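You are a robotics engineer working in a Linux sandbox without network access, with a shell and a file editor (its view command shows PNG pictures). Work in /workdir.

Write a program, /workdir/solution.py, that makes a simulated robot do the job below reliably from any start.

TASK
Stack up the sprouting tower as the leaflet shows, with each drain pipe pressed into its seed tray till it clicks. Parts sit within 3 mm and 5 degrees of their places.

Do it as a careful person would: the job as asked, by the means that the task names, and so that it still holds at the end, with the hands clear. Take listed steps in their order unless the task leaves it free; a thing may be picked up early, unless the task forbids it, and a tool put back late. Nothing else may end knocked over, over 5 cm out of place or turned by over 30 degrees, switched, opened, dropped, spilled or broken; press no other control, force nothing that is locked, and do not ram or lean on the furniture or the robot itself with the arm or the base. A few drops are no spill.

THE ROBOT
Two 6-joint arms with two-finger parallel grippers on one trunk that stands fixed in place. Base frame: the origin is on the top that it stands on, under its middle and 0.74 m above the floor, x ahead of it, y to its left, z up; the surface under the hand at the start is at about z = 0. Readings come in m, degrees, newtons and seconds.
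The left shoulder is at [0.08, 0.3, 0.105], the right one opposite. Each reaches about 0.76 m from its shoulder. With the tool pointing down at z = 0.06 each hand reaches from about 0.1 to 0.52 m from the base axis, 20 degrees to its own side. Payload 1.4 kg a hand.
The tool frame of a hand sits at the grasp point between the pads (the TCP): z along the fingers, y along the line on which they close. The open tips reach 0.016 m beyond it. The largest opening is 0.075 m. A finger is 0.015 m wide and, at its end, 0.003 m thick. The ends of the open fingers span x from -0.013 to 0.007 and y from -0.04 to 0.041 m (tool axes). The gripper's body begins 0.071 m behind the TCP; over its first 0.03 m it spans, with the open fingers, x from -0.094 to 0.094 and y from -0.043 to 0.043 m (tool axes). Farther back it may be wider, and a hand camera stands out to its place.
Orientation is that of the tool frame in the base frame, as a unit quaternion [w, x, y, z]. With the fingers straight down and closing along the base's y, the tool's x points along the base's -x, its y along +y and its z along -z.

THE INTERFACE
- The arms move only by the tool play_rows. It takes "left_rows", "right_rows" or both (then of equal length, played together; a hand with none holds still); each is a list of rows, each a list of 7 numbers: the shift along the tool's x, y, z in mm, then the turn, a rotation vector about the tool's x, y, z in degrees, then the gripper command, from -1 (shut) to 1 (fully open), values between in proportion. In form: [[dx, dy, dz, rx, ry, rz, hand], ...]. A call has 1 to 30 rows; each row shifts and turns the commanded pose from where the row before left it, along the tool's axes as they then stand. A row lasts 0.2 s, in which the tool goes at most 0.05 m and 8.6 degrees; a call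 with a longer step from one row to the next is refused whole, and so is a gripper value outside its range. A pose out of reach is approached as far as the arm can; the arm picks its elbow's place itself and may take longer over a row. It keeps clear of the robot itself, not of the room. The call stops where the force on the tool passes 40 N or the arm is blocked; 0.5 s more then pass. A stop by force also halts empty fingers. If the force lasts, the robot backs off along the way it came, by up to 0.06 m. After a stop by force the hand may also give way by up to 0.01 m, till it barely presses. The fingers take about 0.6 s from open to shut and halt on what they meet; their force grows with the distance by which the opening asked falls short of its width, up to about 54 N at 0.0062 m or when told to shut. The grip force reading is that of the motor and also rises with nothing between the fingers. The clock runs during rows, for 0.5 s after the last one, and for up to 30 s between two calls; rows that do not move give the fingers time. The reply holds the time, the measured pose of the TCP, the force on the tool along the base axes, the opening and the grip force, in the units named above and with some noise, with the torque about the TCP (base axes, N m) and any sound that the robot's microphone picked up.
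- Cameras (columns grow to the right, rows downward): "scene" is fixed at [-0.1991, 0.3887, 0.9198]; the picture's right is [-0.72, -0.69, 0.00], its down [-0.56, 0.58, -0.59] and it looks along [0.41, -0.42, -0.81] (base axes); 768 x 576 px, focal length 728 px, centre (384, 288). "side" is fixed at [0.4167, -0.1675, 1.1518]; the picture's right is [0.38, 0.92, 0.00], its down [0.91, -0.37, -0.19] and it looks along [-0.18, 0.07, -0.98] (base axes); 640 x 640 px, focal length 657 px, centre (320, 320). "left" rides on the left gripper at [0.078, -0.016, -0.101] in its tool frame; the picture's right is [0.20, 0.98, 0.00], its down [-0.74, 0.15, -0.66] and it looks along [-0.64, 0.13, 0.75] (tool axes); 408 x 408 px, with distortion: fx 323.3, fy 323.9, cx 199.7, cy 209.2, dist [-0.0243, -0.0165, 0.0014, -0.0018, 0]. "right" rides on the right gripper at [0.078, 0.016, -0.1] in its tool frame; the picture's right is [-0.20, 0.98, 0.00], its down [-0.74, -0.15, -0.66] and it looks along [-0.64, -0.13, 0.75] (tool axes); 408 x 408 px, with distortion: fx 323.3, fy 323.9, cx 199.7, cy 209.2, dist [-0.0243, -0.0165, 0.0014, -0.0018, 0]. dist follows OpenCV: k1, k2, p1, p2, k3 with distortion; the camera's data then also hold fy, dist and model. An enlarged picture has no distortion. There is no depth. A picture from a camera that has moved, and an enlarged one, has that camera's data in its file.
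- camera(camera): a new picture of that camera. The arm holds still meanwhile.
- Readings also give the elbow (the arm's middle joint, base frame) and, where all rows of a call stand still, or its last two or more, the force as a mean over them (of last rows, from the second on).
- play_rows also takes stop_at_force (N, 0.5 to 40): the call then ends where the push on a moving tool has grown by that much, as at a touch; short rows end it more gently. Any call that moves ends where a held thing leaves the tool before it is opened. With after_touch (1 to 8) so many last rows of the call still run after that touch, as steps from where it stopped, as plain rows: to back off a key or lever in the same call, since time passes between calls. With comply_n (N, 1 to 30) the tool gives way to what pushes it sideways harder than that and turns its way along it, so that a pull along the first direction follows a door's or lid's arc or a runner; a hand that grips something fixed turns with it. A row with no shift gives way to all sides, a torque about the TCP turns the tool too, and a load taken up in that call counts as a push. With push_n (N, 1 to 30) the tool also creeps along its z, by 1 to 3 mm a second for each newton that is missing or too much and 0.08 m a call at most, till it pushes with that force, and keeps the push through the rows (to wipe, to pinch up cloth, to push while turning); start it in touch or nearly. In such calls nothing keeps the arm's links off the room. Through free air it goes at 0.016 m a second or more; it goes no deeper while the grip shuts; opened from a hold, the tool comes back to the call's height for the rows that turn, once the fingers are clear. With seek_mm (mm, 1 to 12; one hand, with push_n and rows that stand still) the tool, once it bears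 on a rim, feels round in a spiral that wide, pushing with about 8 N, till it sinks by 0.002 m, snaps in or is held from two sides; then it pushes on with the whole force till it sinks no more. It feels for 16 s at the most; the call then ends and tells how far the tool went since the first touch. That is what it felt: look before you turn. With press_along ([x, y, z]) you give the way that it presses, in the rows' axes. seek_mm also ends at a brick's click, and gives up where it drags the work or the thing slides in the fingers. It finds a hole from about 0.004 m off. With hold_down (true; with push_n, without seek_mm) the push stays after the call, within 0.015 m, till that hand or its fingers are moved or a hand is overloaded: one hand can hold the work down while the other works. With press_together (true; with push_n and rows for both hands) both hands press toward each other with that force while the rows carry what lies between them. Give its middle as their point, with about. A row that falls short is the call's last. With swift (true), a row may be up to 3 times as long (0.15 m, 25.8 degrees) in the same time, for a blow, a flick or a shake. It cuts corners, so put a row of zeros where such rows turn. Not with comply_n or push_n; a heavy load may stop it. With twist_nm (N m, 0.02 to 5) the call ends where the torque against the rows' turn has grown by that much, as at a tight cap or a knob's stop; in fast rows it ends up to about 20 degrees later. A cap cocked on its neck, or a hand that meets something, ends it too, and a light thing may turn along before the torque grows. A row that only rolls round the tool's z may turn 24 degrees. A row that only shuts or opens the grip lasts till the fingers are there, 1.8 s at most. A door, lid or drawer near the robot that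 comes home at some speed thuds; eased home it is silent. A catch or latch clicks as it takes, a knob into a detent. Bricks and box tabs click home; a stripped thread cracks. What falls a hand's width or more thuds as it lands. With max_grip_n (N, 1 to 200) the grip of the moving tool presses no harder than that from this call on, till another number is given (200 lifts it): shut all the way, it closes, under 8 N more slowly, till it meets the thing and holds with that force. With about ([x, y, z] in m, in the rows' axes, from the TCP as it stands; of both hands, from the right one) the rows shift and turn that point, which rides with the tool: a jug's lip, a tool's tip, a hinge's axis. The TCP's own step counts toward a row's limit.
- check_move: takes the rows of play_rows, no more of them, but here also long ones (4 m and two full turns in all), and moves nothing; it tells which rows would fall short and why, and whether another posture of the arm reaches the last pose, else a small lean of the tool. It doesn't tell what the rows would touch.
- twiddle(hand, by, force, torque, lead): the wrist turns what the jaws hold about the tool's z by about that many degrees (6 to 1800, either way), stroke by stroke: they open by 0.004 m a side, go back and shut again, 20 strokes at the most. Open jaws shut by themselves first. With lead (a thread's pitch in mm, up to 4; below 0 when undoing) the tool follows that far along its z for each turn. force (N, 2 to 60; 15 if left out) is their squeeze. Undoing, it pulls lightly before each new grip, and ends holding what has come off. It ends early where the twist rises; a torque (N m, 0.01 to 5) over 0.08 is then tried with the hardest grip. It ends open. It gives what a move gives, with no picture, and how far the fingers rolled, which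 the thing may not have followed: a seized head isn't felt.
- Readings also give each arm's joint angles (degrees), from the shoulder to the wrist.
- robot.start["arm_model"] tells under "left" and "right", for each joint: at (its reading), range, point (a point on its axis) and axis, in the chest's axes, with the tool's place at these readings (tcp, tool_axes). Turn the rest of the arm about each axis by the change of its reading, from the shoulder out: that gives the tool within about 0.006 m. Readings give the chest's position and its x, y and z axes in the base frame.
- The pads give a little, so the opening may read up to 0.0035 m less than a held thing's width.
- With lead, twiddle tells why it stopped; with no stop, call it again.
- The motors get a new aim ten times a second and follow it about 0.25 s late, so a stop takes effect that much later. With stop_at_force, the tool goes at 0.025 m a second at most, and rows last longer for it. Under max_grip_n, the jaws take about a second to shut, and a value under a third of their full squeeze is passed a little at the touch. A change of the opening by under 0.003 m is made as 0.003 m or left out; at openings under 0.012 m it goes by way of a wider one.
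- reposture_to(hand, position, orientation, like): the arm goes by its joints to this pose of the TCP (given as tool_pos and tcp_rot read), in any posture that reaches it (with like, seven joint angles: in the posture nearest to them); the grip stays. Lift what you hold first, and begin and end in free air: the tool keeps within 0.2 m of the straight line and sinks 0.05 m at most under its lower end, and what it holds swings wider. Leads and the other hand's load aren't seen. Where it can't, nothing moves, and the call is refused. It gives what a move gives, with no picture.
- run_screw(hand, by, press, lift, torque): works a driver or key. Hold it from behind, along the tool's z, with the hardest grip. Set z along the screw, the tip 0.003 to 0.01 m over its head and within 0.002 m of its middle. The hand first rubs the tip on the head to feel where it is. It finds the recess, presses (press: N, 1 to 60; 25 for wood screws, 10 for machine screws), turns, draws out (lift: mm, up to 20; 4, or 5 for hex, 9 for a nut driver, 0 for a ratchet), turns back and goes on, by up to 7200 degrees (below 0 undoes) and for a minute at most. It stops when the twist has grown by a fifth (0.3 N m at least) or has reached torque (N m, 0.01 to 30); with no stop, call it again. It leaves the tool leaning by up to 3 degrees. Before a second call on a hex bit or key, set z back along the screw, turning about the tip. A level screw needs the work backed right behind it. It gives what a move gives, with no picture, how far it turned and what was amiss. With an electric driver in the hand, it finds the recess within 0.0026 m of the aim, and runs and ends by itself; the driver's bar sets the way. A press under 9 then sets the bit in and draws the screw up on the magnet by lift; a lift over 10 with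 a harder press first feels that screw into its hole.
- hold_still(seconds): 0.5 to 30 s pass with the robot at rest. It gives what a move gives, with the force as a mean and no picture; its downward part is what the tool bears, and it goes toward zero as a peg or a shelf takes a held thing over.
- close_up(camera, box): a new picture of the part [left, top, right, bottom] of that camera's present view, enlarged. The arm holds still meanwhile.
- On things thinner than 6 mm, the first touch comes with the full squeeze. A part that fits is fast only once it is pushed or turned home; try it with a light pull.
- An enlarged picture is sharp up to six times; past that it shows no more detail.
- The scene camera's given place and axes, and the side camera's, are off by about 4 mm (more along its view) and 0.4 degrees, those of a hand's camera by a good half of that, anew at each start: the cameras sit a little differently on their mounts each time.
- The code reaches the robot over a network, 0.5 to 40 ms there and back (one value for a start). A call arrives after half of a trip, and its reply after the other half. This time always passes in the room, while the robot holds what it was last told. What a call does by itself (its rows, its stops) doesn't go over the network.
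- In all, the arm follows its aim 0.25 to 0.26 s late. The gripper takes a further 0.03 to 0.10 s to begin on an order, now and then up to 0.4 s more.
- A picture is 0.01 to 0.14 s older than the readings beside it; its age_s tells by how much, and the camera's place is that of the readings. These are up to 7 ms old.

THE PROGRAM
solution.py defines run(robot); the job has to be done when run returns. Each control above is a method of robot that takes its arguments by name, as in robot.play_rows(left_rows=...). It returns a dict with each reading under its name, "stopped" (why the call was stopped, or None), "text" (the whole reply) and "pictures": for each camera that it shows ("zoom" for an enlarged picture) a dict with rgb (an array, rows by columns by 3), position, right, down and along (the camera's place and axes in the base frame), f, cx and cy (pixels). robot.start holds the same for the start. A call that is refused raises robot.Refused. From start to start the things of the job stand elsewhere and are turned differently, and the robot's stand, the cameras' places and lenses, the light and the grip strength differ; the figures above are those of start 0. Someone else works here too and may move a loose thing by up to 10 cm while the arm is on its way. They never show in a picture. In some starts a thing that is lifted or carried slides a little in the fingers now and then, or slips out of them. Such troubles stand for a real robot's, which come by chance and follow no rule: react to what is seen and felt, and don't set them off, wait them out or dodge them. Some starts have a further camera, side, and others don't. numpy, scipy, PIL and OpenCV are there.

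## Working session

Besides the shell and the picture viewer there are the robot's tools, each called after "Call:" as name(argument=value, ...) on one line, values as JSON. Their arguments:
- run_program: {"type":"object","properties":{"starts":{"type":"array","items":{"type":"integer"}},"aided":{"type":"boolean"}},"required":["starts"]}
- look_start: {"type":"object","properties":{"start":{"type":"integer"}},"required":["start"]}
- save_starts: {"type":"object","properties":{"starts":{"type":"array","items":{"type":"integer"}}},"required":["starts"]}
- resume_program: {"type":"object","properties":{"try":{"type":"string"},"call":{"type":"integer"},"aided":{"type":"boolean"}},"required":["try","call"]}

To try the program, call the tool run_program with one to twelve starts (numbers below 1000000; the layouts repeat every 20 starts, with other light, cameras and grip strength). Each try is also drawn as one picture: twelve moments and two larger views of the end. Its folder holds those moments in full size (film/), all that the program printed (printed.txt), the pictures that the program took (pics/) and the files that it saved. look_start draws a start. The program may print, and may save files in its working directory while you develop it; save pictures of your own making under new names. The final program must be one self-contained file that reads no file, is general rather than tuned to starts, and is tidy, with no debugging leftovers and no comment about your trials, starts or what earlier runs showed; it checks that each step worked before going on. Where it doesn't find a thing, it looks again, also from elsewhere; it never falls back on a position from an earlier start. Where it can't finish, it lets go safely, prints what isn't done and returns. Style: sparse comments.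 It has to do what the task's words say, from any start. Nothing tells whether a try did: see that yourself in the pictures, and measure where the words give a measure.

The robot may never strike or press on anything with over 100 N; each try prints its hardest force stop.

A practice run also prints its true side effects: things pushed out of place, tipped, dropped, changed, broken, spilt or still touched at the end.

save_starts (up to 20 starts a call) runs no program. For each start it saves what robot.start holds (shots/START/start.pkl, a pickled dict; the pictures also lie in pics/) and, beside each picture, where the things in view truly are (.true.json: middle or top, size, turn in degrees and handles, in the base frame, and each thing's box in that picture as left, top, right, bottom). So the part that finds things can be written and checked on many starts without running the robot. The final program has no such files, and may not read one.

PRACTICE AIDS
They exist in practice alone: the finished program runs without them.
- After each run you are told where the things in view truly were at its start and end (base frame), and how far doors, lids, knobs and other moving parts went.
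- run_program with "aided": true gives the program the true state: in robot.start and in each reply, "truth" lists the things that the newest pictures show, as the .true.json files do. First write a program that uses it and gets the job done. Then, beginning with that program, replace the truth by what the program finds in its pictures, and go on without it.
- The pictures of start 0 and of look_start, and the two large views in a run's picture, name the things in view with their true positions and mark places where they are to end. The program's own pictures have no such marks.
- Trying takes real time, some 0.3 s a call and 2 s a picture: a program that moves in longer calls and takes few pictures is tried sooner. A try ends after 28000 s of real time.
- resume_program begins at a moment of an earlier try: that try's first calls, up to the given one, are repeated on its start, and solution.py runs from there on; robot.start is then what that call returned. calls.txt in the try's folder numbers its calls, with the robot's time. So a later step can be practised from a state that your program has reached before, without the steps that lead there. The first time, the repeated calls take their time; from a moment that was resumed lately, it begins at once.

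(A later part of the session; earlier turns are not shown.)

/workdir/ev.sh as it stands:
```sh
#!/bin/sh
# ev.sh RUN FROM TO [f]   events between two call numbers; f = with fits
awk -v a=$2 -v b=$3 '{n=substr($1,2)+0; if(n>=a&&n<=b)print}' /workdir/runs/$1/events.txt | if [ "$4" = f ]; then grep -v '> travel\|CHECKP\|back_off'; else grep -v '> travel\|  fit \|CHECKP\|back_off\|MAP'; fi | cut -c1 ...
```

Call:
run_program(starts=[94,114,100,101,102,103,104,105,106,107,108,109], aided=true)

```text
start 94: the program ran to its end; ended at 1202 s after 1227 calls; force stops 0; side effects: none; picture: runs/025_start94/film.png
truly, at the start (base frame, m): sprouter basin middle [0.374, -0.069, 0.023], turned 148.0 degrees; seed tray middle [0.258, 0.243, 0.032], turned 89.0 degrees; seed mesh middle [0.437, -0.253, 0.017], turned -90.0 degrees; siphon bell middle [0.26, 0.137, 0.022], turned -90.0 degrees; seed tray middle [0.474, 0.265, 0.031], turned 59.0 degrees; seed mesh middle [0.495, -0.442, 0.017], turned -7.0 degrees; siphon bell middle [0.26, 0.093, 0.022], turned -90.0 degrees; seed tray middle [0.437, 0.093, 0.032], turned -90.0 degrees; seed mesh middle [0.262, -0.47, 0.016], turned -137.0 degrees; siphon bell middle [0.26, 0.049, 0.022], turned -90.0 degrees; sprouter lid middle [0.305, -0.243, 0.024], turned 99.0 degrees; drain pipe middle [0.297, 0.052, 0.015], turned -61.0 degrees; drain pipe middle [0.208, 0.15, 0.012], turned -161.0 degrees; drain pipe middle [0.353, 0.054, 0.015], turned 13.0 degrees; sprouting tower mesh board middle [0.365, -0.325, 0.004], turned -90.0 degrees; sprouting tower tray board middle [0.365, 0.165, 0.009], turned -90.0 degrees
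truly, at the end (base frame, m): sprouter basin middle [0.374, -0.069, 0.023], turned 148.0 degrees; seed tray middle [0.375, -0.068, 0.062], turned 51.0 degrees; seed mesh middle [0.376, -0.068, 0.059], turned -61.0 degrees; siphon bell middle [0.377, -0.066, 0.144], turned -119.0 degrees; seed tray middle [0.377, -0.067, 0.142], turned 7.0 degrees; seed mesh middle [0.378, -0.066, 0.139], turned 53.0 degrees; siphon bell middle [0.376, -0.066, 0.104], turned -121.0 degrees; seed tray middle [0.376, -0.067, 0.102], turned -100.0 degrees; seed mesh middle [0.377, -0.066, 0.099], turned -44.0 degrees; siphon bell middle [0.376, -0.068, 0.064], turned -110.0 degrees; sprouter lid middle [0.377, -0.066, 0.174], turned 109.0 degrees; drain pipe middle [0.377, -0.067, 0.139], turned 57.0 degrees; drain pipe middle [0.376, -0.067, 0.099], turned 171.0 degrees; drain pipe middle [0.375, -0.068, 0.059], turned 53.0 degrees; address label middle [0.3, 0.59, 0.075], turned -90.0 degrees; sprouting tower mesh board middle [0.365, -0.325, 0.004], turned -90.0 degrees
cpu 65

start 114: the program ran to its end; ended at 1203 s after 1261 calls; force stops 0; side effects: none; picture: runs/025_start114/film.png
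truly, at the start (base frame, m): sprouter basin middle [0.374, -0.069, 0.023], turned 148.0 degrees; seed tray middle [0.258, 0.243, 0.032], turned 89.0 degrees; seed mesh middle [0.437, -0.253, 0.017], turned -90.0 degrees; siphon bell middle [0.26, 0.137, 0.022], turned -90.0 degrees; seed tray middle [0.474, 0.265, 0.031], turned 59.0 degrees; seed mesh middle [0.495, -0.442, 0.017], turned -7.0 degrees; siphon bell middle [0.26, 0.093, 0.022], turned -90.0 degrees; seed tray middle [0.437, 0.093, 0.032], turned -90.0 degrees; seed mesh middle [0.262, -0.47, 0.016], turned -137.0 degrees; siphon bell middle [0.26, 0.049, 0.022], turned -90.0 degrees; sprouter lid middle [0.305, -0.243, 0.024], turned 99.0 degrees; drain pipe middle [0.297, 0.052, 0.015], turned -61.0 degrees; drain pipe middle [0.208, 0.15, 0.012], turned -161.0 degrees; drain pipe middle [0.353, 0.054, 0.015], turned 13.0 degrees; sprouting tower mesh board middle [0.365, -0.325, 0.004], turned -90.0 degrees; sprouting tower tray board middle [0.365, 0.165, 0.009], turned -90.0 degrees
truly, at the end (base frame, m): sprouter basin middle [0.375, -0.069, 0.023], turned 148.0 degrees; seed tray middle [0.376, -0.068, 0.062], turned 58.0 degrees; seed mesh middle [0.375, -0.069, 0.059], turned -61.0 degrees; siphon bell middle [0.376, -0.066, 0.144], turned -121.0 degrees; seed tray middle [0.376, -0.066, 0.142], turned -24.0 degrees; seed mesh middle [0.375, -0.066, 0.139], turned 53.0 degrees; siphon bell middle [0.376, -0.066, 0.104], turned -121.0 degrees; seed tray middle [0.376, -0.067, 0.102], turned -100.0 degrees; seed mesh middle [0.376, -0.067, 0.099], turned -46.0 degrees; siphon bell middle [0.375, -0.068, 0.064], turned -110.0 degrees; sprouter lid middle [0.375, -0.066, 0.174], turned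 119.0 degrees; drain pipe middle [0.376, -0.066, 0.139], turned 95.0 degrees; drain pipe middle [0.376, -0.067, 0.099], turned 159.0 degrees; drain pipe middle [0.376, -0.068, 0.059], turned 57.0 degrees; label feeder middle [0.326, 0.59, 0.038], turned -90.0 degrees; sprouting tower mesh board middle [0.365, -0.325, 0.004], turned -90.0 degrees
[836] Setback: the tray has gone from its place
[944] Setback: the pipe is not where it was
cpu 87

start 100: the program ran to its end; ended at 1118 s after 1069 calls; force stops 0; side effects: none; picture: runs/025_start100/film.png
truly, at the start (base frame, m): sprouter basin middle [0.261, -0.133, 0.023], turned -29.0 degrees; seed tray middle [0.245, 0.259, 0.031], turned 52.0 degrees; seed mesh middle [0.387, -0.303, 0.017], turned -90.0 degrees; siphon bell middle [0.191, 0.123, 0.022], turned -147.0 degrees; seed tray middle [0.452, 0.25, 0.029], turned 93.0 degrees; seed mesh middle [0.382, -0.492, 0.017], turned -115.0 degrees; siphon bell middle [0.214, 0.073, 0.022], turned -138.0 degrees; seed tray middle [0.387, 0.043, 0.032], turned -90.0 degrees; seed mesh middle [0.172, -0.484, 0.016], turned -130.0 degrees; siphon bell middle [0.434, 0.133, 0.022], turned 91.0 degrees; sprouter lid middle [0.243, -0.303, 0.024], turned -90.0 degrees; drain pipe middle [0.21, 0.029, 0.015], turned -40.0 degrees; drain pipe middle [0.356, 0.153, 0.015], turned -44.0 degrees; drain pipe middle [0.306, 0.014, 0.015], turned -38.0 degrees; sprouting tower mesh board middle [0.315, -0.375, 0.004], turned -90.0 degrees; sprouting tower tray board middle [0.315, 0.115, 0.009], turned -90.0 degrees
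truly, at the end (base frame, m): sprouter basin middle [0.261, -0.134, 0.023], turned -29.0 degrees; seed tray middle [0.259, -0.134, 0.062], turned 14.0 degrees; seed mesh middle [0.259, -0.134, 0.059], turned -49.0 degrees; siphon bell middle [0.258, -0.133, 0.104], turned -177.0 degrees; seed tray middle [0.257, -0.135, 0.142], turned 42.0 degrees; seed mesh middle [0.256, -0.135, 0.139], turned -44.0 degrees; siphon bell middle [0.259, -0.133, 0.064], turned -166.0 degrees; seed tray middle [0.258, -0.134, 0.102], turned -88.0 degrees; seed mesh middle [0.258, -0.134, 0.099], turned -20.0 degrees; siphon bell middle [0.256, -0.135, 0.144], turned 80.0 degrees; sprouter lid middle [0.258, -0.134, 0.174], turned -21.0 degrees; drain pipe middle [0.258, -0.134, 0.099], turned 30.0 degrees; drain pipe middle [0.257, -0.135, 0.139], turned 51.0 degrees; drain pipe middle [0.259, -0.134, 0.059], turned 167.0 degrees; address label middle [0.25, 0.54, 0.075], turned -90.0 degrees; pepper relish jar middle [0.047, 0.535, 0.022], turned -99.0 degrees
cpu 69

start 101: the program ran to its end; ended at 997 s after 930 calls; force stops 0; side effects: none; picture: runs/025_start101/film.png
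truly, at the start (base frame, m): sprouter basin middle [0.286, -0.124, 0.023], turned -90.0 degrees; seed tray middle [0.248, 0.21, 0.031], turned -18.0 degrees; seed mesh middle [0.411, -0.3, 0.017], turned -90.0 degrees; siphon bell middle [0.281, 0.089, 0.022], turned -176.0 degrees; seed tray middle [0.496, 0.255, 0.029], turned -10.0 degrees; seed mesh middle [0.39, -0.453, 0.017], turned -174.0 degrees; siphon bell middle [0.202, 0.085, 0.013], turned 79.0 degrees; seed tray middle [0.437, 0.043, 0.032], turned -90.0 degrees; seed mesh middle [0.224, -0.516, 0.016], turned 57.0 degrees; siphon bell middle [0.272, -0.009, 0.022], turned 148.0 degrees; sprouter lid middle [0.223, -0.294, 0.024], turned -54.0 degrees; drain pipe middle [0.35, 0.031, 0.015], turned 156.0 degrees; drain pipe middle [0.287, 0.052, 0.015], turned 149.0 degrees; drain pipe middle [0.32, -0.001, 0.022], turned -90.0 degrees; sprouting tower mesh board middle [0.339, -0.372, 0.004], turned -90.0 degrees; sprouting tower tray board middle [0.365, 0.115, 0.009], turned -90.0 degrees
truly, at the end (base frame, m): sprouter basin middle [0.286, -0.124, 0.023], turned -90.0 degrees; seed tray middle [0.287, -0.125, 0.062], turned -59.0 degrees; seed mesh middle [0.287, -0.124, 0.059], turned -51.0 degrees; siphon bell middle [0.289, -0.125, 0.104], turned 157.0 degrees; seed tray middle [0.288, -0.123, 0.142], turned -101.0 degrees; siphon bell middle [0.289, -0.123, 0.144], turned -35.0 degrees; seed tray middle [0.288, -0.125, 0.102], turned -112.0 degrees; seed mesh middle [0.289, -0.123, 0.139], turned 157.0 degrees; siphon bell middle [0.287, -0.124, 0.064], turned 179.0 degrees; sprouter lid middle [0.288, -0.124, 0.174], turned 16.0 degrees; drain pipe middle [0.288, -0.123, 0.139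], turned 23.0 degrees; drain pipe middle [0.288, -0.125, 0.099], turned 102.0 degrees; drain pipe middle [0.287, -0.125, 0.059], turned -112.0 degrees; lemon curd jar middle [0.015, 0.535, 0.022], turned -90.0 degrees; pepper relish jar middle [0.097, 0.535, 0.022], turned -99.0 degrees; berry jam jar middle [0.179, 0.535, 0.022], turned -81.0 degrees
cpu 71

start 102: the program ran to its end; ended at 679 s after 539 calls; force stops 0; side effects: sprout pipe1 is still touched; picture: runs/025_start102/film.png
truly, at the start (base frame, m): sprouter basin middle [0.267, -0.064, 0.023], turned -176.0 degrees; seed tray middle [0.263, 0.244, 0.032], turned 30.0 degrees; seed mesh middle [0.376, -0.213, 0.017], turned -13.0 degrees; siphon bell middle [0.21, 0.137, 0.022], turned -90.0 degrees; seed tray middle [0.447, 0.256, 0.031], turned 71.0 degrees; seed mesh middle [0.376, -0.434, 0.017], turned -139.0 degrees; siphon bell middle [0.21, 0.093, 0.022], turned -90.0 degrees; seed tray middle [0.387, 0.093, 0.032], turned -90.0 degrees; seed mesh middle [0.181, -0.39, 0.017], turned 104.0 degrees; siphon bell middle [0.21, 0.049, 0.022], turned -90.0 degrees; sprouter lid middle [0.234, -0.246, 0.024], turned -91.0 degrees; drain pipe middle [0.27, 0.137, 0.022], turned -90.0 degrees; drain pipe middle [0.276, 0.072, 0.015], turned 136.0 degrees; drain pipe middle [0.256, 0.015, 0.007], turned -94.0 degrees; sprouting tower mesh board middle [0.306, -0.319, 0.004], turned -91.0 degrees; sprouting tower tray board middle [0.315, 0.165, 0.009], turned -90.0 degrees
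truly, at the end (base frame, m): sprouter basin middle [0.267, -0.064, 0.023], turned -176.0 degrees; seed tray middle [0.266, -0.064, 0.062], turned -9.0 degrees; seed mesh middle [0.266, -0.064, 0.059], turned 26.0 degrees; siphon bell middle [0.21, 0.138, 0.022], turned -90.0 degrees; seed tray middle [0.447, 0.256, 0.031], turned 71.0 degrees; seed mesh middle [0.376, -0.434, 0.017], turned -139.0 degrees; siphon bell middle [0.21, 0.094, 0.022], turned -90.0 degrees; seed tray middle [0.387, 0.093, 0.032], turned -90.0 degrees; seed mesh middle [0.181, -0.39, 0.017], turned 104.0 degrees; siphon bell middle [0.266, -0.064, 0.064], turned -99.0 degrees; sprouter lid middle [0.234, -0.246, 0.024], turned -91.0 degrees; drain pipe middle [0.27, 0.138, 0.022], turned -90.0 degrees; drain pipe middle [0.386, -0.077, 0.08], turned -177.0 degrees; drain pipe middle [0.266, -0.064, 0.059], turned 153.0 degrees; sprouting tower leaflet middle [0.56, -0.08, 0.133], turned -90.0 degrees; sprouting tower tray board middle [0.315, 0.166, 0.009], turned -90.0 degrees
[130] Setback: the fingers did not get round the pipe
[489] Setback: the pipe is not where it was
[511] Setback: no place to put the pipe down
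[513] Setback: no place to put the pipe down
[515] Setback: no place to put the pipe down
[517] Setback: no place to put the pipe down
[519] Setback: no place to put the pipe down
[521] Setback: no place to put the pipe down
[523] Setback: no place to put the pipe down
[525] Setback: no place to put the pipe down
[527] Setback: no place to put the pipe down
[529] Setback: no place to put the pipe down
[531] Setback: no place to put the pipe down
[533] Setback: no place to put the pipe down
[535] Setback: no place to put the pipe down
[537] Setback: no place to put the pipe down
[539] Setback: no place to put the pipe down
[539] Not done: tray, pipe, mesh, bell, tray, pipe, mesh, bell, lid
[539] Setback: no place to put the pipe down
[539] Setback: no place to put the pipe down
[539] Setback: no place to put the pipe down
[539] Setback: no place to put the pipe down
cpu 164

start 103: the program ran to its end; ended at 964 s after 906 calls; force stops 0; side effects: none; picture: runs/025_start103/film.png
truly, at the start (base frame, m): sprouter basin middle [0.282, -0.119, 0.023], turned -101.0 degrees; seed tray middle [0.314, 0.204, 0.032], turned -178.0 degrees; seed mesh middle [0.437, -0.303, 0.017], turned -90.0 degrees; siphon bell middle [0.26, 0.087, 0.022], turned -90.0 degrees; seed tray middle [0.477, 0.237, 0.03], turned -8.0 degrees; seed mesh middle [0.454, -0.462, 0.017], turned 86.0 degrees; siphon bell middle [0.26, 0.043, 0.022], turned -90.0 degrees; seed tray middle [0.437, 0.043, 0.032], turned -90.0 degrees; seed mesh middle [0.261, -0.457, 0.017], turned 107.0 degrees; siphon bell middle [0.26, -0.001, 0.022], turned -90.0 degrees; sprouter lid middle [0.222, -0.303, 0.023], turned -163.0 degrees; drain pipe middle [0.32, 0.087, 0.022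], turned -90.0 degrees; drain pipe middle [0.411, 0.139, 0.015], turned 32.0 degrees; drain pipe middle [0.355, -0.064, 0.008], turned 90.0 degrees; sprouting tower mesh board middle [0.365, -0.375, 0.004], turned -90.0 degrees; sprouting tower tray board middle [0.365, 0.115, 0.009], turned -90.0 degrees
truly, at the end (base frame, m): sprouter basin middle [0.282, -0.119, 0.023], turned -101.0 degrees; seed tray middle [0.282, -0.12, 0.062], turned 173.0 degrees; seed mesh middle [0.282, -0.12, 0.099], turned -50.0 degrees; siphon bell middle [0.282, -0.119, 0.144], turned -110.0 degrees; seed tray middle [0.282, -0.119, 0.142], turned -108.0 degrees; seed mesh middle [0.281, -0.119, 0.139], turned 147.0 degrees; siphon bell middle [0.282, -0.119, 0.104], turned -110.0 degrees; seed tray middle [0.282, -0.119, 0.102], turned -110.0 degrees; seed mesh middle [0.283, -0.119, 0.059], turned -173.0 degrees; siphon bell middle [0.283, -0.119, 0.064], turned -110.0 degrees; sprouter lid middle [0.282, -0.118, 0.174], turned -83.0 degrees; drain pipe middle [0.282, -0.119, 0.099], turned 58.0 degrees; pepper relish jar middle [0.097, 0.535, 0.022], turned -99.0 degrees; berry jam jar middle [0.179, 0.535, 0.022], turned -81.0 degrees; lemon curd jar middle [0.015, 0.535, 0.022], turned -90.0 degrees; address label middle [0.3, 0.54, 0.075], turned -90.0 degrees
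cpu 66

start 104: the program ran to its end; ended at 1065 s after 1086 calls; force stops 0; side effects: none; picture: runs/025_start104/film.png
truly, at the start (base frame, m): sprouter basin middle [0.318, -0.132, 0.023], turned -29.0 degrees; seed tray middle [0.306, 0.222, 0.032], turned -174.0 degrees; seed mesh middle [0.397, -0.296, 0.017], turned -88.0 degrees; siphon bell middle [0.26, 0.087, 0.022], turned -90.0 degrees; seed tray middle [0.49, 0.214, 0.03], turned -62.0 degrees; seed mesh middle [0.423, -0.475, 0.017], turned -58.0 degrees; siphon bell middle [0.26, 0.043, 0.022], turned -90.0 degrees; seed tray middle [0.437, 0.043, 0.032], turned -90.0 degrees; seed mesh middle [0.248, -0.514, 0.016], turned 83.0 degrees; siphon bell middle [0.26, -0.001, 0.022], turned -90.0 degrees; sprouter lid middle [0.236, -0.324, 0.024], turned -162.0 degrees; drain pipe middle [0.222, 0.051, 0.01], turned 151.0 degrees; drain pipe middle [0.335, 0.133, 0.015], turned 131.0 degrees; drain pipe middle [0.32, -0.001, 0.022], turned -90.0 degrees; sprouting tower mesh board middle [0.327, -0.37, 0.004], turned -88.0 degrees; sprouting tower tray board middle [0.365, 0.115, 0.009], turned -90.0 degrees
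truly, at the end (base frame, m): sprouter basin middle [0.318, -0.132, 0.023], turned -29.0 degrees; seed tray middle [0.319, -0.131, 0.062], turned 148.0 degrees; seed mesh middle [0.32, -0.131, 0.059], turned -59.0 degrees; siphon bell middle [0.321, -0.131, 0.144], turned -130.0 degrees; seed tray middle [0.321, -0.131, 0.142], turned 179.0 degrees; seed mesh middle [0.321, -0.131, 0.139], turned -9.0 degrees; siphon bell middle [0.32, -0.131, 0.104], turned -120.0 degrees; seed tray middle [0.32, -0.13, 0.102], turned -108.0 degrees; seed mesh middle [0.321, -0.131, 0.099], turned 164.0 degrees; siphon bell middle [0.319, -0.131, 0.064], turned -120.0 degrees; sprouter lid middle [0.321, -0.131, 0.174], turned -162.0 degrees; drain pipe middle [0.321, -0.131, 0.139], turned 135.0 degrees; drain pipe middle [0.32, -0.13, 0.099], turned 44.0 degrees; drain pipe middle [0.319, -0.131, 0.059], turned -103.0 degrees; pepper relish jar middle [0.097, 0.535, 0.022], turned -99.0 degrees; label feeder middle [0.326, 0.54, 0.038], turned -90.0 degrees
[766] Setback: the pipe lies otherwise than thought
cpu 69

start 105: the program ran to its end; ended at 1038 s after 1013 calls; force stops 0; side effects: none; picture: runs/025_start105/film.png
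truly, at the start (base frame, m): sprouter basin middle [0.365, -0.12, 0.023], turned -42.0 degrees; seed tray middle [0.266, 0.244, 0.03], turned -78.0 degrees; seed mesh middle [0.407, -0.302, 0.017], turned -88.0 degrees; siphon bell middle [0.293, 0.105, 0.022], turned 75.0 degrees; seed tray middle [0.473, 0.193, 0.032], turned -96.0 degrees; seed mesh middle [0.461, -0.496, 0.017], turned 39.0 degrees; siphon bell middle [0.26, 0.043, 0.022], turned -90.0 degrees; seed tray middle [0.437, 0.043, 0.032], turned -90.0 degrees; seed mesh middle [0.266, -0.47, 0.017], turned 88.0 degrees; siphon bell middle [0.26, -0.001, 0.022], turned -90.0 degrees; sprouter lid middle [0.23, -0.315, 0.024], turned -12.0 degrees; drain pipe middle [0.337, 0.08, 0.015], turned -34.0 degrees; drain pipe middle [0.202, 0.153, 0.007], turned -117.0 degrees; drain pipe middle [0.348, 0.119, 0.015], turned -88.0 degrees; sprouting tower mesh board middle [0.338, -0.377, 0.004], turned -88.0 degrees; sprouting tower tray board middle [0.365, 0.115, 0.009], turned -90.0 degrees
truly, at the end (base frame, m): sprouter basin middle [0.365, -0.12, 0.023], turned -42.0 degrees; seed tray middle [0.364, -0.12, 0.062], turned -117.0 degrees; seed mesh middle [0.364, -0.121, 0.059], turned -58.0 degrees; siphon bell middle [0.365, -0.119, 0.144], turned 55.0 degrees; seed tray middle [0.364, -0.119, 0.102], turned -126.0 degrees; seed mesh middle [0.365, -0.119, 0.139], turned 90.0 degrees; siphon bell middle [0.365, -0.119, 0.104], turned -120.0 degrees; seed tray middle [0.365, -0.119, 0.142], turned -109.0 degrees; seed mesh middle [0.364, -0.119, 0.099], turned 158.0 degrees; siphon bell middle [0.365, -0.121, 0.064], turned -119.0 degrees; sprouter lid middle [0.365, -0.12, 0.174], turned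 58.0 degrees; drain pipe middle [0.364, -0.12, 0.059], turned 140.0 degrees; drain pipe middle [0.365, -0.119, 0.139], turned -163.0 degrees; drain pipe middle [0.364, -0.119, 0.099], turned 148.0 degrees; sprouting tower mesh board middle [0.338, -0.377, 0.004], turned -88.0 degrees; address label middle [0.3, 0.54, 0.075], turned -90.0 degrees
cpu 68

start 106: the program ran to its end; ended at 783 s after 781 calls; force stops 0; side effects: sprout pipe2 is still touched; picture: runs/025_start106/film.png
truly, at the start (base frame, m): sprouter basin middle [0.295, -0.127, 0.023], turned -82.0 degrees; seed tray middle [0.299, 0.228, 0.032], turned -111.0 degrees; seed mesh middle [0.437, -0.303, 0.017], turned -90.0 degrees; siphon bell middle [0.239, 0.092, 0.022], turned -157.0 degrees; seed tray middle [0.496, 0.225, 0.029], turned 162.0 degrees; seed mesh middle [0.477, -0.459, 0.017], turned 145.0 degrees; siphon bell middle [0.26, 0.043, 0.022], turned -90.0 degrees; seed tray middle [0.437, 0.043, 0.032], turned -90.0 degrees; seed mesh middle [0.278, -0.513, 0.017], turned -47.0 degrees; siphon bell middle [0.26, -0.001, 0.022], turned -90.0 degrees; sprouter lid middle [0.283, -0.344, 0.024], turned -106.0 degrees; drain pipe middle [0.32, 0.087, 0.022], turned -90.0 degrees; drain pipe middle [0.32, 0.043, 0.022], turned -90.0 degrees; drain pipe middle [0.351, -0.009, 0.015], turned -32.0 degrees; sprouting tower mesh board middle [0.365, -0.375, 0.004], turned -90.0 degrees; sprouting tower tray board middle [0.365, 0.115, 0.009], turned -90.0 degrees
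truly, at the end (base frame, m): sprouter basin middle [0.295, -0.127, 0.023], turned -82.0 degrees; seed tray middle [0.294, -0.127, 0.062], turned -138.0 degrees; seed mesh middle [0.295, -0.127, 0.059], turned -50.0 degrees; siphon bell middle [0.239, 0.092, 0.022], turned -157.0 degrees; seed tray middle [0.295, -0.127, 0.142], turned 40.0 degrees; seed mesh middle [0.477, -0.459, 0.017], turned 145.0 degrees; siphon bell middle [0.295, -0.127, 0.104], turned -110.0 degrees; seed tray middle [0.295, -0.127, 0.102], turned -120.0 degrees; seed mesh middle [0.295, -0.127, 0.099], turned 33.0 degrees; siphon bell middle [0.295, -0.127, 0.064], turned -110.0 degrees; sprouter lid middle [0.283, -0.344, 0.024], turned -106.0 degrees; drain pipe middle [0.295, -0.127, 0.099], turned -130.0 degrees; drain pipe middle [0.294, -0.127, 0.059], turned -155.0 degrees; drain pipe middle [0.21, 0.074, 0.276], turned -105.0 degrees; sprouting tower tray board middle [0.365, 0.115, 0.009], turned -90.0 degrees
[751] Setback: no free path for the right arm
[753] Setback: no free path for the right arm
[755] Setback: no free path for the right arm
[757] Setback: no free path for the right arm
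[759] Setback: no free path for the right arm
[761] Setback: no free path for the right arm
[763] Setback: no free path for the right arm
[765] Setback: no free path for the right arm
[767] Setback: no free path for the right arm
[769] Setback: no free path for the right arm
[771] Setback: no free path for the right arm
[773] Setback: no free path for the right arm
[775] Setback: no free path for the right arm
[777] Setback: no free path for the right arm
[779] Setback: no free path for the right arm
[781] Setback: no free path for the right arm
[781] Not done: pipe, mesh, bell, lid
[781] Setback: no free path for the right arm
[781] Setback: no free path for the right arm
[781] Setback: no free path for the right arm
[781] Setback: no free path for the right arm
cpu 93

start 107: the program ran to its end; ended at 1021 s after 949 calls; force stops 0; side effects: none; picture: runs/025_start107/film.png
truly, at the start (base frame, m): sprouter basin middle [0.339, -0.11, 0.023], turned -88.0 degrees; seed tray middle [0.27, 0.186, 0.032], turned -107.0 degrees; seed mesh middle [0.423, -0.293, 0.017], turned -87.0 degrees; siphon bell middle [0.26, 0.087, 0.022], turned -90.0 degrees; seed tray middle [0.476, 0.223, 0.03], turned -64.0 degrees; seed mesh middle [0.428, -0.467, 0.017], turned -91.0 degrees; siphon bell middle [0.26, 0.043, 0.022], turned -90.0 degrees; seed tray middle [0.437, 0.043, 0.032], turned -90.0 degrees; seed mesh middle [0.238, -0.491, 0.017], turned -104.0 degrees; siphon bell middle [0.196, 0.065, 0.013], turned 82.0 degrees; sprouter lid middle [0.28, -0.3, 0.024], turned -87.0 degrees; drain pipe middle [0.32, 0.087, 0.022], turned -90.0 degrees; drain pipe middle [0.337, 0.032, 0.015], turned -62.0 degrees; drain pipe middle [0.32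, -0.001, 0.022], turned -90.0 degrees; sprouting tower mesh board middle [0.355, -0.368, 0.004], turned -87.0 degrees; sprouting tower tray board middle [0.365, 0.115, 0.009], turned -90.0 degrees
truly, at the end (base frame, m): sprouter basin middle [0.339, -0.11, 0.023], turned -88.0 degrees; seed tray middle [0.34, -0.111, 0.062], turned -148.0 degrees; seed mesh middle [0.341, -0.112, 0.099], turned -60.0 degrees; siphon bell middle [0.341, -0.111, 0.104], turned -123.0 degrees; seed tray middle [0.341, -0.111, 0.142], turned -147.0 degrees; seed mesh middle [0.341, -0.111, 0.139], turned -41.0 degrees; siphon bell middle [0.341, -0.111, 0.064], turned -120.0 degrees; seed tray middle [0.341, -0.111, 0.102], turned -83.0 degrees; seed mesh middle [0.34, -0.111, 0.059], turned -35.0 degrees; siphon bell middle [0.341, -0.111, 0.144], turned -112.0 degrees; sprouter lid middle [0.34, -0.111, 0.174], turned -57.0 degrees; drain pipe middle [0.341, -0.111, 0.099], turned -140.0 degrees; drain pipe middle [0.341, -0.111, 0.139], turned 104.0 degrees; drain pipe middle [0.34, -0.111, 0.059], turned -138.0 degrees; address label middle [0.3, 0.54, 0.075], turned -90.0 degrees; berry jam jar middle [0.179, 0.535, 0.022], turned -81.0 degrees
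cpu 79

start 108: the program ran to its end; ended at 1212 s after 1100 calls; force stops 0; side effects: none; picture: runs/025_start108/film.png
truly, at the start (base frame, m): sprouter basin middle [0.344, -0.181, 0.023], turned -120.0 degrees; seed tray middle [0.263, 0.17, 0.031], turned -56.0 degrees; seed mesh middle [0.405, -0.387, 0.017], turned 64.0 degrees; siphon bell middle [0.392, 0.108, 0.022], turned 85.0 degrees; seed tray middle [0.508, 0.136, 0.031], turned -93.0 degrees; seed mesh middle [0.446, -0.547, 0.017], turned 143.0 degrees; siphon bell middle [0.26, -0.007, 0.022], turned -90.0 degrees; seed tray middle [0.437, -0.007, 0.032], turned -90.0 degrees; seed mesh middle [0.221, -0.56, 0.016], turned 18.0 degrees; siphon bell middle [0.233, -0.051, 0.022], turned -120.0 degrees; sprouter lid middle [0.238, -0.386, 0.024], turned -40.0 degrees; drain pipe middle [0.296, -0.032, 0.015], turned -172.0 degrees; drain pipe middle [0.209, -0.036, 0.007], turned -21.0 degrees; drain pipe middle [0.338, -0.033, 0.015], turned 179.0 degrees; sprouting tower mesh board middle [0.356, -0.436, 0.004], turned -90.0 degrees; label feeder middle [0.326, 0.49, 0.038], turned -90.0 degrees
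truly, at the end (base frame, m): sprouter basin middle [0.344, -0.181, 0.023], turned -120.0 degrees; seed tray middle [0.345, -0.181, 0.062], turned -128.0 degrees; seed mesh middle [0.344, -0.181, 0.099], turned 91.0 degrees; siphon bell middle [0.344, -0.182, 0.144], turned 73.0 degrees; seed tray middle [0.344, -0.182, 0.142], turned -175.0 degrees; seed mesh middle [0.343, -0.183, 0.139], turned -166.0 degrees; siphon bell middle [0.345, -0.181, 0.104], turned -119.0 degrees; seed tray middle [0.344, -0.181, 0.102], turned -111.0 degrees; seed mesh middle [0.343, -0.181, 0.059], turned 109.0 degrees; siphon bell middle [0.344, -0.18, 0.064], turned -150.0 degrees; sprouter lid middle [0.345, -0.182, 0.174], turned 20.0 degrees; drain pipe middle [0.345, -0.181, 0.059], turned -95.0 degrees; drain pipe middle [0.344, -0.181, 0.099], turned -94.0 degrees; drain pipe middle [0.344, -0.182, 0.139], turned 47.0 degrees; sprouting tower mesh board middle [0.356, -0.436, 0.004], turned -90.0 degrees; address label middle [0.3, 0.49, 0.075], turned -90.0 degrees
[92] Setback: the pipe lies otherwise than thought
[385] Setback: the tray lies otherwise than thought
[755] Setback: the pipe lies otherwise than thought
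[976] Setback: the bell is not where it was
cpu 93

start 109: the program ran to its end; ended at 935 s after 933 calls; force stops 0; side effects: none; picture: runs/025_start109/film.png
truly, at the start (base frame, m): sprouter basin middle [0.328, -0.061, 0.023], turned -80.0 degrees; seed tray middle [0.224, 0.268, 0.029], turned -122.0 degrees; seed mesh middle [0.427, -0.239, 0.017], turned -89.0 degrees; siphon bell middle [0.26, 0.137, 0.022], turned -90.0 degrees; seed tray middle [0.444, 0.276, 0.032], turned -106.0 degrees; seed mesh middle [0.41, -0.433, 0.017], turned 7.0 degrees; siphon bell middle [0.233, 0.092, 0.022], turned -68.0 degrees; seed tray middle [0.437, 0.093, 0.032], turned -90.0 degrees; seed mesh middle [0.229, -0.43, 0.017], turned -122.0 degrees; siphon bell middle [0.267, 0.043, 0.022], turned 158.0 degrees; sprouter lid middle [0.283, -0.241, 0.024], turned -89.0 degrees; drain pipe middle [0.352, 0.11, 0.015], turned -111.0 degrees; drain pipe middle [0.32, 0.093, 0.022], turned -90.0 degrees; drain pipe middle [0.32, 0.049, 0.022], turned -90.0 degrees; sprouting tower mesh board middle [0.356, -0.312, 0.004], turned -89.0 degrees; sprouting tower tray board middle [0.365, 0.165, 0.009], turned -90.0 degrees
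truly, at the end (base frame, m): sprouter basin middle [0.328, -0.061, 0.023], turned -80.0 degrees; seed tray middle [0.329, -0.061, 0.062], turned -161.0 degrees; seed mesh middle [0.327, -0.062, 0.099], turned -60.0 degrees; siphon bell middle [0.328, -0.061, 0.144], turned -109.0 degrees; seed tray middle [0.329, -0.061, 0.142], turned 155.0 degrees; seed mesh middle [0.328, -0.061, 0.139], turned 65.0 degrees; siphon bell middle [0.327, -0.062, 0.104], turned -88.0 degrees; seed tray middle [0.328, -0.061, 0.102], turned -91.0 degrees; seed mesh middle [0.329, -0.061, 0.059], turned -41.0 degrees; siphon bell middle [0.328, -0.062, 0.064], turned 138.0 degrees; sprouter lid middle [0.328, -0.061, 0.174], turned -59.0 degrees; drain pipe middle [0.329, -0.061, 0.139], turned -76.0 degrees; drain pipe middle [0.328, -0.061, 0.099], turned -109.0 degrees; drain pipe middle [0.329, -0.061, 0.059], turned -120.0 degrees; address label middle [0.3, 0.59, 0.075], turned -90.0 degrees; label feeder middle [0.326, 0.59, 0.038], turned -90.0 degrees
[793] Setback: the bell is not where it was
cpu 68
```

```bash
cd /workdir; W=190 ./ev.sh 025_start102 455 515 | head -90
```

```text
[455 534s]     TRUE bell(-1,0,72/1)
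[457 534s]    look 0.7 8.4 1.3
[458 535s]     TRUE bell(-1,0,64/0)
[461 538s]    inspect bell 0.75 0.2 0.5 0.5
[461 538s] > survey (tray) <function Job.advanc
[463 538s] > fetch pipe@[ 0.395 -0.081  0.008]/98,-150 right
[466 543s] > sight right pipe@[ 0.391 -0.087  0.008]/98,-150
[468 543s] < sight pipe@[ 0.391 -0.087  0.008]/96,-153 cpu 0.8
[469 545s] > close_in right pipe@[ 0.391 -0.087  0.008]/96,-153
[489 562s] Setback: the pipe is not where it was
[490 564s] > survey (tray) <function Job.advanc
[492 564s] > fetch pipe@[ 0.395 -0.081  0.008]/96,-153 left
[498 584s] > sight left pipe@[ 0.392 -0.074  0.008]/96,-153
[500 584s] < sight pipe@[ 0.394 -0.074  0.007]/98,-153 cpu 0.8
[501 586s] > close_in left pipe@[ 0.394 -0.074  0.007]/98,-153
[509 595s]     TRUE pipe@[ 0.389 -0.075  0.014]/95
[511 597s] < fetch left cpu 1.5
[511 597s] > set_down left
[511 597s] > resting_place left
[511 597s] Setback: no place to put the pipe down
[511 597s] > survey (basin) <function Job.advanc
[513 597s] > set_down left
[513 597s] > resting_place left
[513 597s] Setback: no place to put the pipe down
[513 597s] > survey (basin) <function Job.advanc
[515 597s] > set_down left
[515 597s] > resting_place left
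[515 597s] Setback: no place to put the pipe down
[515 597s] > survey (basin) <function Job.advanc
```

```bash
cd /workdir && W=190 ./ev.sh 025_start106 690 755 | head -70; cat src/f_plan.py
```

```text
[690 682s] > choose pipe
[690 682s] < choose (pipe@[ 0.349 -0.015  0.015]/99,28 right hold20) cpu 0.3
[690 682s] > fetch pipe@[ 0.349 -0.015  0.015]/99,28 right
[695 700s] > sight right pipe@[ 0.357 -0.008  0.015]/99,28
[697 700s] < sight pipe@[ 0.355 -0.01   0.018]/98,29 cpu 0.8
[699 702s] > close_in right pipe@[ 0.355 -0.01   0.018]/98,29
[722 720s]     TRUE pipe@[ 0.351 -0.009  0.015]/99
[724 723s] < fetch right cpu 2.2
[724 723s] > hand_over right
[724 723s] > meeting right left
[724 723s] < meeting ([ 74.776 -27.785 153.203 -36.594 -12.777  10.898] hold10 [-0.025  0.004  0.023]) cpu 0.2
[733 743s] > close_in left pipe@[0.211 0.074 0.201]/18,82
[751 759s] < hand_over left cpu 1.5
[751 759s] > place left [ 0.288 -0.121  0.148]
[751 759s] Setback: no free path for the right arm
[751 759s] > survey (basin) <function Job.advanc
[753 759s] > place left [ 0.288 -0.121  0.148]
[753 759s] Setback: no free path for the right arm
[753 759s] > survey (basin) <function Job.advanc
[755 759s] > place left [ 0.288 -0.121  0.148]
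[755 759s] Setback: no free path for the right arm
[755 759s] > survey (basin) <function Job.advanc


# ---------------------------------------------------------------- planning

JOINT_WEIGHT = np.array([1.0, 1.0, 0.8, 0.5, 0.4, 0.3])
TRAVEL_ROOM = 0.02


@functools.lru_cache(maxsize=None)
def hand_points(side, opening_mm):
    """Balls that cover a hand, in its tool frame. They swell with the distance from the tips, as the doubt does."""
    balls = []
    for z in (16, 13, 9, 4, -2, -10, -18, -26, -34, -46, -60):
        x0, x1, y0, y1 = (np.interp(-z, -FINGER[:, 0], FINGER[:, k]) for k in range(1, 5))
        xs = np.linspace(x0, x1, min(7, 2 + int((x1 - x0) / 6)))
        balls += [(x, s * (opening_mm / 2 + y), z, 0) for x in xs for y in (y0, y1) for s in (1, -1)]
    balls += [(x, y, z, 0) for x in np.linspace(-95, 8, 6) for y in np.linspace(-52, 52, 5) for z in (-66, -95)]
    balls += [(-44, 0, z, 40) for z in (-110, -140, -170, -200)]
    y = -16 if side == "left" else 16
    balls += [(x, y * x / 87, -112, 9) for x in (10, 25, 40, 55, 70)] + [(87, y, -108, 19)]
    balls = np.array(balls, float) * 1e-3
    balls[:, 3] += 0.05 * np.maximum(np.linalg.norm(balls[:, :3] - [0, 0, 0.016], axis=1) - 0.02, 0)
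    return balls


def arm_points(side, q, opening, held=None):
    T, joints = forward(side, q)
    balls = hand_points(side, round(opening * 1e3))
    if held is not None:
        rings = apply(held.T, held.shape.rings(24 if held.extent > 0.03 else 8))
        balls = np.vstack([balls, np.c_[rings, np.zeros(len(rings))]])
    links = np.vstack([np.linspace(joints[2], joints[3], 6), np.linspace(joints[3], joints[4], 3), joints[5]])
    return np.vstack([np.c_[apply(T, balls[:, :3]), balls[:, 3]], np.c_[links, np.full(10, 0.055)]])


class Obstacles:
    def __init__(self, solids):
        self.solids = list(solids)
        self.middles = np.array([s.middle for s in self.solids]).reshape(-1, 3)
        self.extents = np.array([s.extent for s in self.solids])

    def clearance(self, balls, enough):
        near = cdist(self.middles, balls[:, :3]) - self.extents[:, None] - balls[:, 3] < enough
        for k in np.flatnonzero(near.any(1)):
            enough = min(enough, (self.solids[k].distance(balls[near[k], :3]) - balls[near[k], 3]).min())
        return enough

    def hide(self, eye, point):
        """How much of what lies round a point the large things hide from an eye."""
        points = point + np.array([(0, 0, 0), (1, 0, 0), (0, 1, 0), (-1, 0, 0), (0, -1, 0)]) * 0.008
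        hidden = np.zeros(len(points), bool)
        for solid in self.solids:
            if solid.extent > 0.03 and solid.distance(point[None])[0] > 0.005:
                hidden |= solid.first_hit(eye, points) < 1
        return hidden.mean()


def own_clearance(side, q, balls):
    """How far a hand keeps from its own arm's foot and upper arm."""
    _, joints = forward(side, q)
    links = np.vstack([np.linspace(arm_base(side), joints[0], 3), np.linspace(joints[0], joints[1], 7)])
    return (cdist(links, balls[:-10, :3]) - balls[:-10, 3]).min() - 0.05


def find_path(side, start, goal, opening, held, obstacles):
    """Corners of a path between two postures that keeps clear, or None."""
    def room(q):
        balls = arm_points(side, q, opening, held)
        return min(obstacles.clearance(balls, TRAVEL_ROOM), own_clearance(side, q, balls))

    ends = [(forward(side, q)[0][:3, 3], room(q) - 0.002) for q in (start, goal)]
    if ends[1][1] < 0:
        return None

    def clear(q):
        p = forward(side, q)[0][:3, 3]
        return room(q) >= min([TRAVEL_ROOM] + [r + 0.25 * max(np.linalg.norm(p - e) - 0.01, 0) for e, r in ends])

    def passable(a, b):
        n = int(np.abs((b - a) * JOINT_WEIGHT).max() / 1.5) + 1
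        return all(clear(a + (b - a) * k / n) for k in sorted(range(1, n), key=lambda k: -(k & -k)))

    rng, nodes, known = np.random.default_rng(1), [start, goal], {}
    for spread in (0, 0.4, 0.8, 1.3):
        for _ in range(120 if spread else 0):
            q = start + (goal - start) * np.clip(rng.uniform(-0.3, 1.3), 0, 1)
            q = np.clip(q + spread * rng.normal([0, -8, -8, 0, 0, 0], [10, 14, 16, 14, 8, 12]), Q_LOW + 4, Q_HIGH - 4)
            if np.abs(inverse(side, forward(side, q)[0])[0] - q).max() < 0.1 and q[2] > 38 and clear(q):
                nodes.append(q)
        cost = cdist(nodes * JOINT_WEIGHT, nodes * JOINT_WEIGHT) + 8.0
        for _ in range(60):
            for (a, b), ok in known.items():
                cost[a, b] = cost[b, a] = cost[a, b] if ok else np.inf
            before = dijkstra(cost, indices=1, return_predecessors=True)[1]
            if before[0] < 0:
                break
            route = [0]
            while route[-1] != 1:
                route.append(before[route[-1]])
            for a, b in zip(route, route[1:]):
                if (a, b) not in known:
                    known[a, b] = passable(nodes[a], nodes[b])
                if not known[a, b]:
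                    break
            else:
                return [nodes[k] for k in route]


def within_reach(side, T, margin=4.0):
    """This pose, or the one leaning outward from it by as little as lets the arm get there."""
    across = heading(bearing(T[:3, 3] - arm_base(side)) - 90)
    for lean in range(0, 46, 3):
        leaning = pose(rot(across, lean) @ T[:3, :3], T[:3, 3])
        if inverse(side, leaning)[1] > margin:
            return leaning


def finger_chord(direction, depth):
    """The two ends of the line across a finger's face, that far behind its foremost point in a direction (mm)."""
    edge = np.vstack([FINGER[:, [1, 3, 0]], FINGER[::-1, [2, 3, 0]]]) * [1, 0, 1]
    level = edge @ direction - (FINGER[0, 0] * direction[2] + max(FINGER[0, 1:3] * direction[0])) + depth
    ends = [a + (b - a) * s / (s - t) for a, b, s, t in zip(edge, np.roll(edge, -1, 0), level, np.roll(level, -1)) if (s > 0) != (t > 0)]
    return np.array(ends[:2])


class Hold:
    """A way to take a part: `body` is where it lies in the tool's frame.

    Held so, a part can be put on its seat ("place"), be handed to the other arm ("pass"), or only be moved ("shift").
    """

    def __init__(self, body, width, play, use, cost):
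        self.body, self.use, self.cost = body, use, cost
        self.width, self.opening = width * 1e-3, (width + play) * 1e-3


def slanted(slant):
    """The axes of a part that lies in the fingers' plane, so many degrees from pointing at the wrist."""
    return rot([0, 1, 0], 180 + slant)


def end_hold(shape, slant, tips, level, width, play, cost=0.0, aside=0.0):
    """From one end, with the tips at the height `tips` and the axis through the middle of the pads `level` behind them."""
    R, way = slanted(slant), 1 if abs(slant) < 90 else -1
    origin = finger_chord(-way * R[:, 2], level).mean(0) + [0, aside, 0] - R[:, 2] * (tips + way * level)
    return Hold(Body(shape, pose(R, origin * 1e-3)), width, play, "place" if way > 0 else "pass", cost)


def side_hold(shape, slant, edge, depth, width, play, cost=0.0):
    """From the side, with the tips `depth` past the axis and the fingers reaching up to the height `edge`."""
    R = slanted(slant)
    ends = finger_chord(R[:, 0] * np.sign(R[2, 0]), depth)
    origin = ends[(ends @ R[:, 2]).argmax()] - R[:, 2] * edge
    return Hold(Body(shape, pose(R, origin * 1e-3)), width, play, "pass", cost)


def skew_hold(shape, slant, skew, height, depth, cost):
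    """From the side at any height, and askew to the fingers, which turn the part straight as they shut."""
    R = slanted(slant)
    inward = R[:, 0] * np.sign(R[2, 0])
    R = rot(inward, skew) @ R
    T = pose(R, (finger_chord(inward, depth).mean(0) - R[:, 2] * height) * 1e-3)
    skin = [heading(a) * r + UP * z for r, z in np.linspace(shape.a, shape.b, 10).reshape(-1, 2) for a in range(0, 360, 30)]
    x, y, z = apply(T, skin).T * 1e3
    y = y[(z < FINGER[0, 0] + 1) & (x < FINGER[0, 2] + 1) & (x > np.interp(-z, -FINGER[:, 0], FINGER[:, 1]) - 1)]
    return Hold(Body(shape, translation([0, -(y.min() + y.max()) / 2e3, 0]) @ T), np.ptp(y), 7, "shift", cost)


def shift_holds(shape, heights, depth):
    slants = [s * a for a in (45, 60, 75, 90, 105, 120, 135) for s in (1, -1)]
    across = [skew_hold(shape, a, skew, height, depth, k + abs(skew) / 10)
              for k, height in enumerate(heights) for a in slants for skew in (0, 15, -15, 30, -30)]
    lengthwise = [skew_hold(shape, -90, s * 90 + skew, shape.high * 500, depth - 0.5, 1 + abs(skew) / 5) for s in (1, -1) for skew in (0, 14, -14)]
    return across + lengthwise


HOLDS = {
    TRAY: [end_hold(TRAY, a, 29, 16, 3, 19, abs(a - 15) / 25, s * 56.5) for a in (-15, 0, 10, 20, 30, 38, 46) for s in (1, -1)],
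    MESH: [end_hold(MESH, a, 7, 7, 34, 14, abs(a - 10) / 15) for a in (-10, 0, 10, 18, 26, 34)],
    LID: [end_hold(LID, a, 16.5, 8, 24, 16, abs(a - 10) / 15) for a in (-10, 0, 10, 18, 26, 34, 42)],
    BELL: [end_hold(BELL, a, 13, 5, 26, 9, abs(a - 12) / 20) for a in (0, 10, 18, 26, 34, 42)]
    + [end_hold(BELL, 180 + a, 10.5, 5, 26, 9) for a in (0, 15, 30)]
    + [side_hold(BELL, a, 11, 8, 26, 9) for a in (-105, -90, -75, 90, 105, 120)] + shift_holds(BELL, (12,), 6),
    PIPE: [end_hold(PIPE, a, tips, 6, 12, 10, abs(a - 11) / 6 + (tips - 11.5) / 2) for a in (5, 11, 17, 24) for tips in (11.5, 13.5, 15)]
    + [end_hold(PIPE, 180 + a, 6, 3, 9.6, 9) for a in (0, 12, 24)]
    + [side_hold(PIPE, a, 10.5, 4.5, 16, 7, abs(a + 92) / 25 if a < 0 else 2) for a in (-115, -102, -92, -82, -70, 110, 122, 133)]
    + shift_holds(PIPE, (11, 20, 5), 3.8),
}


def way_out(body):
    """The direction in which a resting part is lifted."""
    return body.axis * np.sign(body.axis[2]) if abs(body.axis[2]) > 0.9 else UP


def best_pose(side, held, body, way, lifts, opening, things, supports, step=10, least=3.0, eye=None):
    """The best tool pose for having `held` (in the tool's frame) where `body` is, coming in along `way`.

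    The tool must get there, and to the first of the `lifts` before it, with no change of lean and with `least` degrees
    left to each joint. An eye on the tool must see the body on the way. Gives (cost, pose).
    """
    y = np.cross(UP, body.axis) if abs(body.axis[2]) < 0.9 else np.cross(body.axis, [1.0, 0, 0])
    level = pose(np.c_[unit(np.cross(y, body.axis)), unit(y), body.axis], body.origin)
    cheapest, back = (np.inf, None), inv(held.T)
    for spin in range(0, 360, step):
        T = level @ pose(rot(UP, spin), 0) @ back
        q, margin = inverse(side, T)
        if margin > least:
            margin = min(margin, inverse(side, shifted(T, way * lifts[0]))[1])
        cost = 12 / max(margin, 1) + max(6 - margin, 0) + (q[4] / 45) ** 2 + (q[5] / 120) ** 2
        if margin < least or abs(q[4]) > 75 or cost >= cheapest[0]:
            continue
        balls = arm_points(side, q, opening)
        if supports.clearance(balls, 0.002) < 0.0012 or own_clearance(side, q, balls) < 0.005:
            continue
        room = 0.008
        for lift in (0, *lifts):
            room = things.clearance(balls + [*way * lift, 0], room)
        if room > 0.0005 and (eye is None or things.hide(apply(T, eye) + way * 0.02, body.middle) < 0.3):
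            cost += 3 * (1 - room / 0.008) ** 2 + (0 if eye is None else 8 * things.hide(apply(T, eye), body.middle))
            cheapest = min(cheapest, (cost, T), key=lambda b: b[0])
    return cheapest
```

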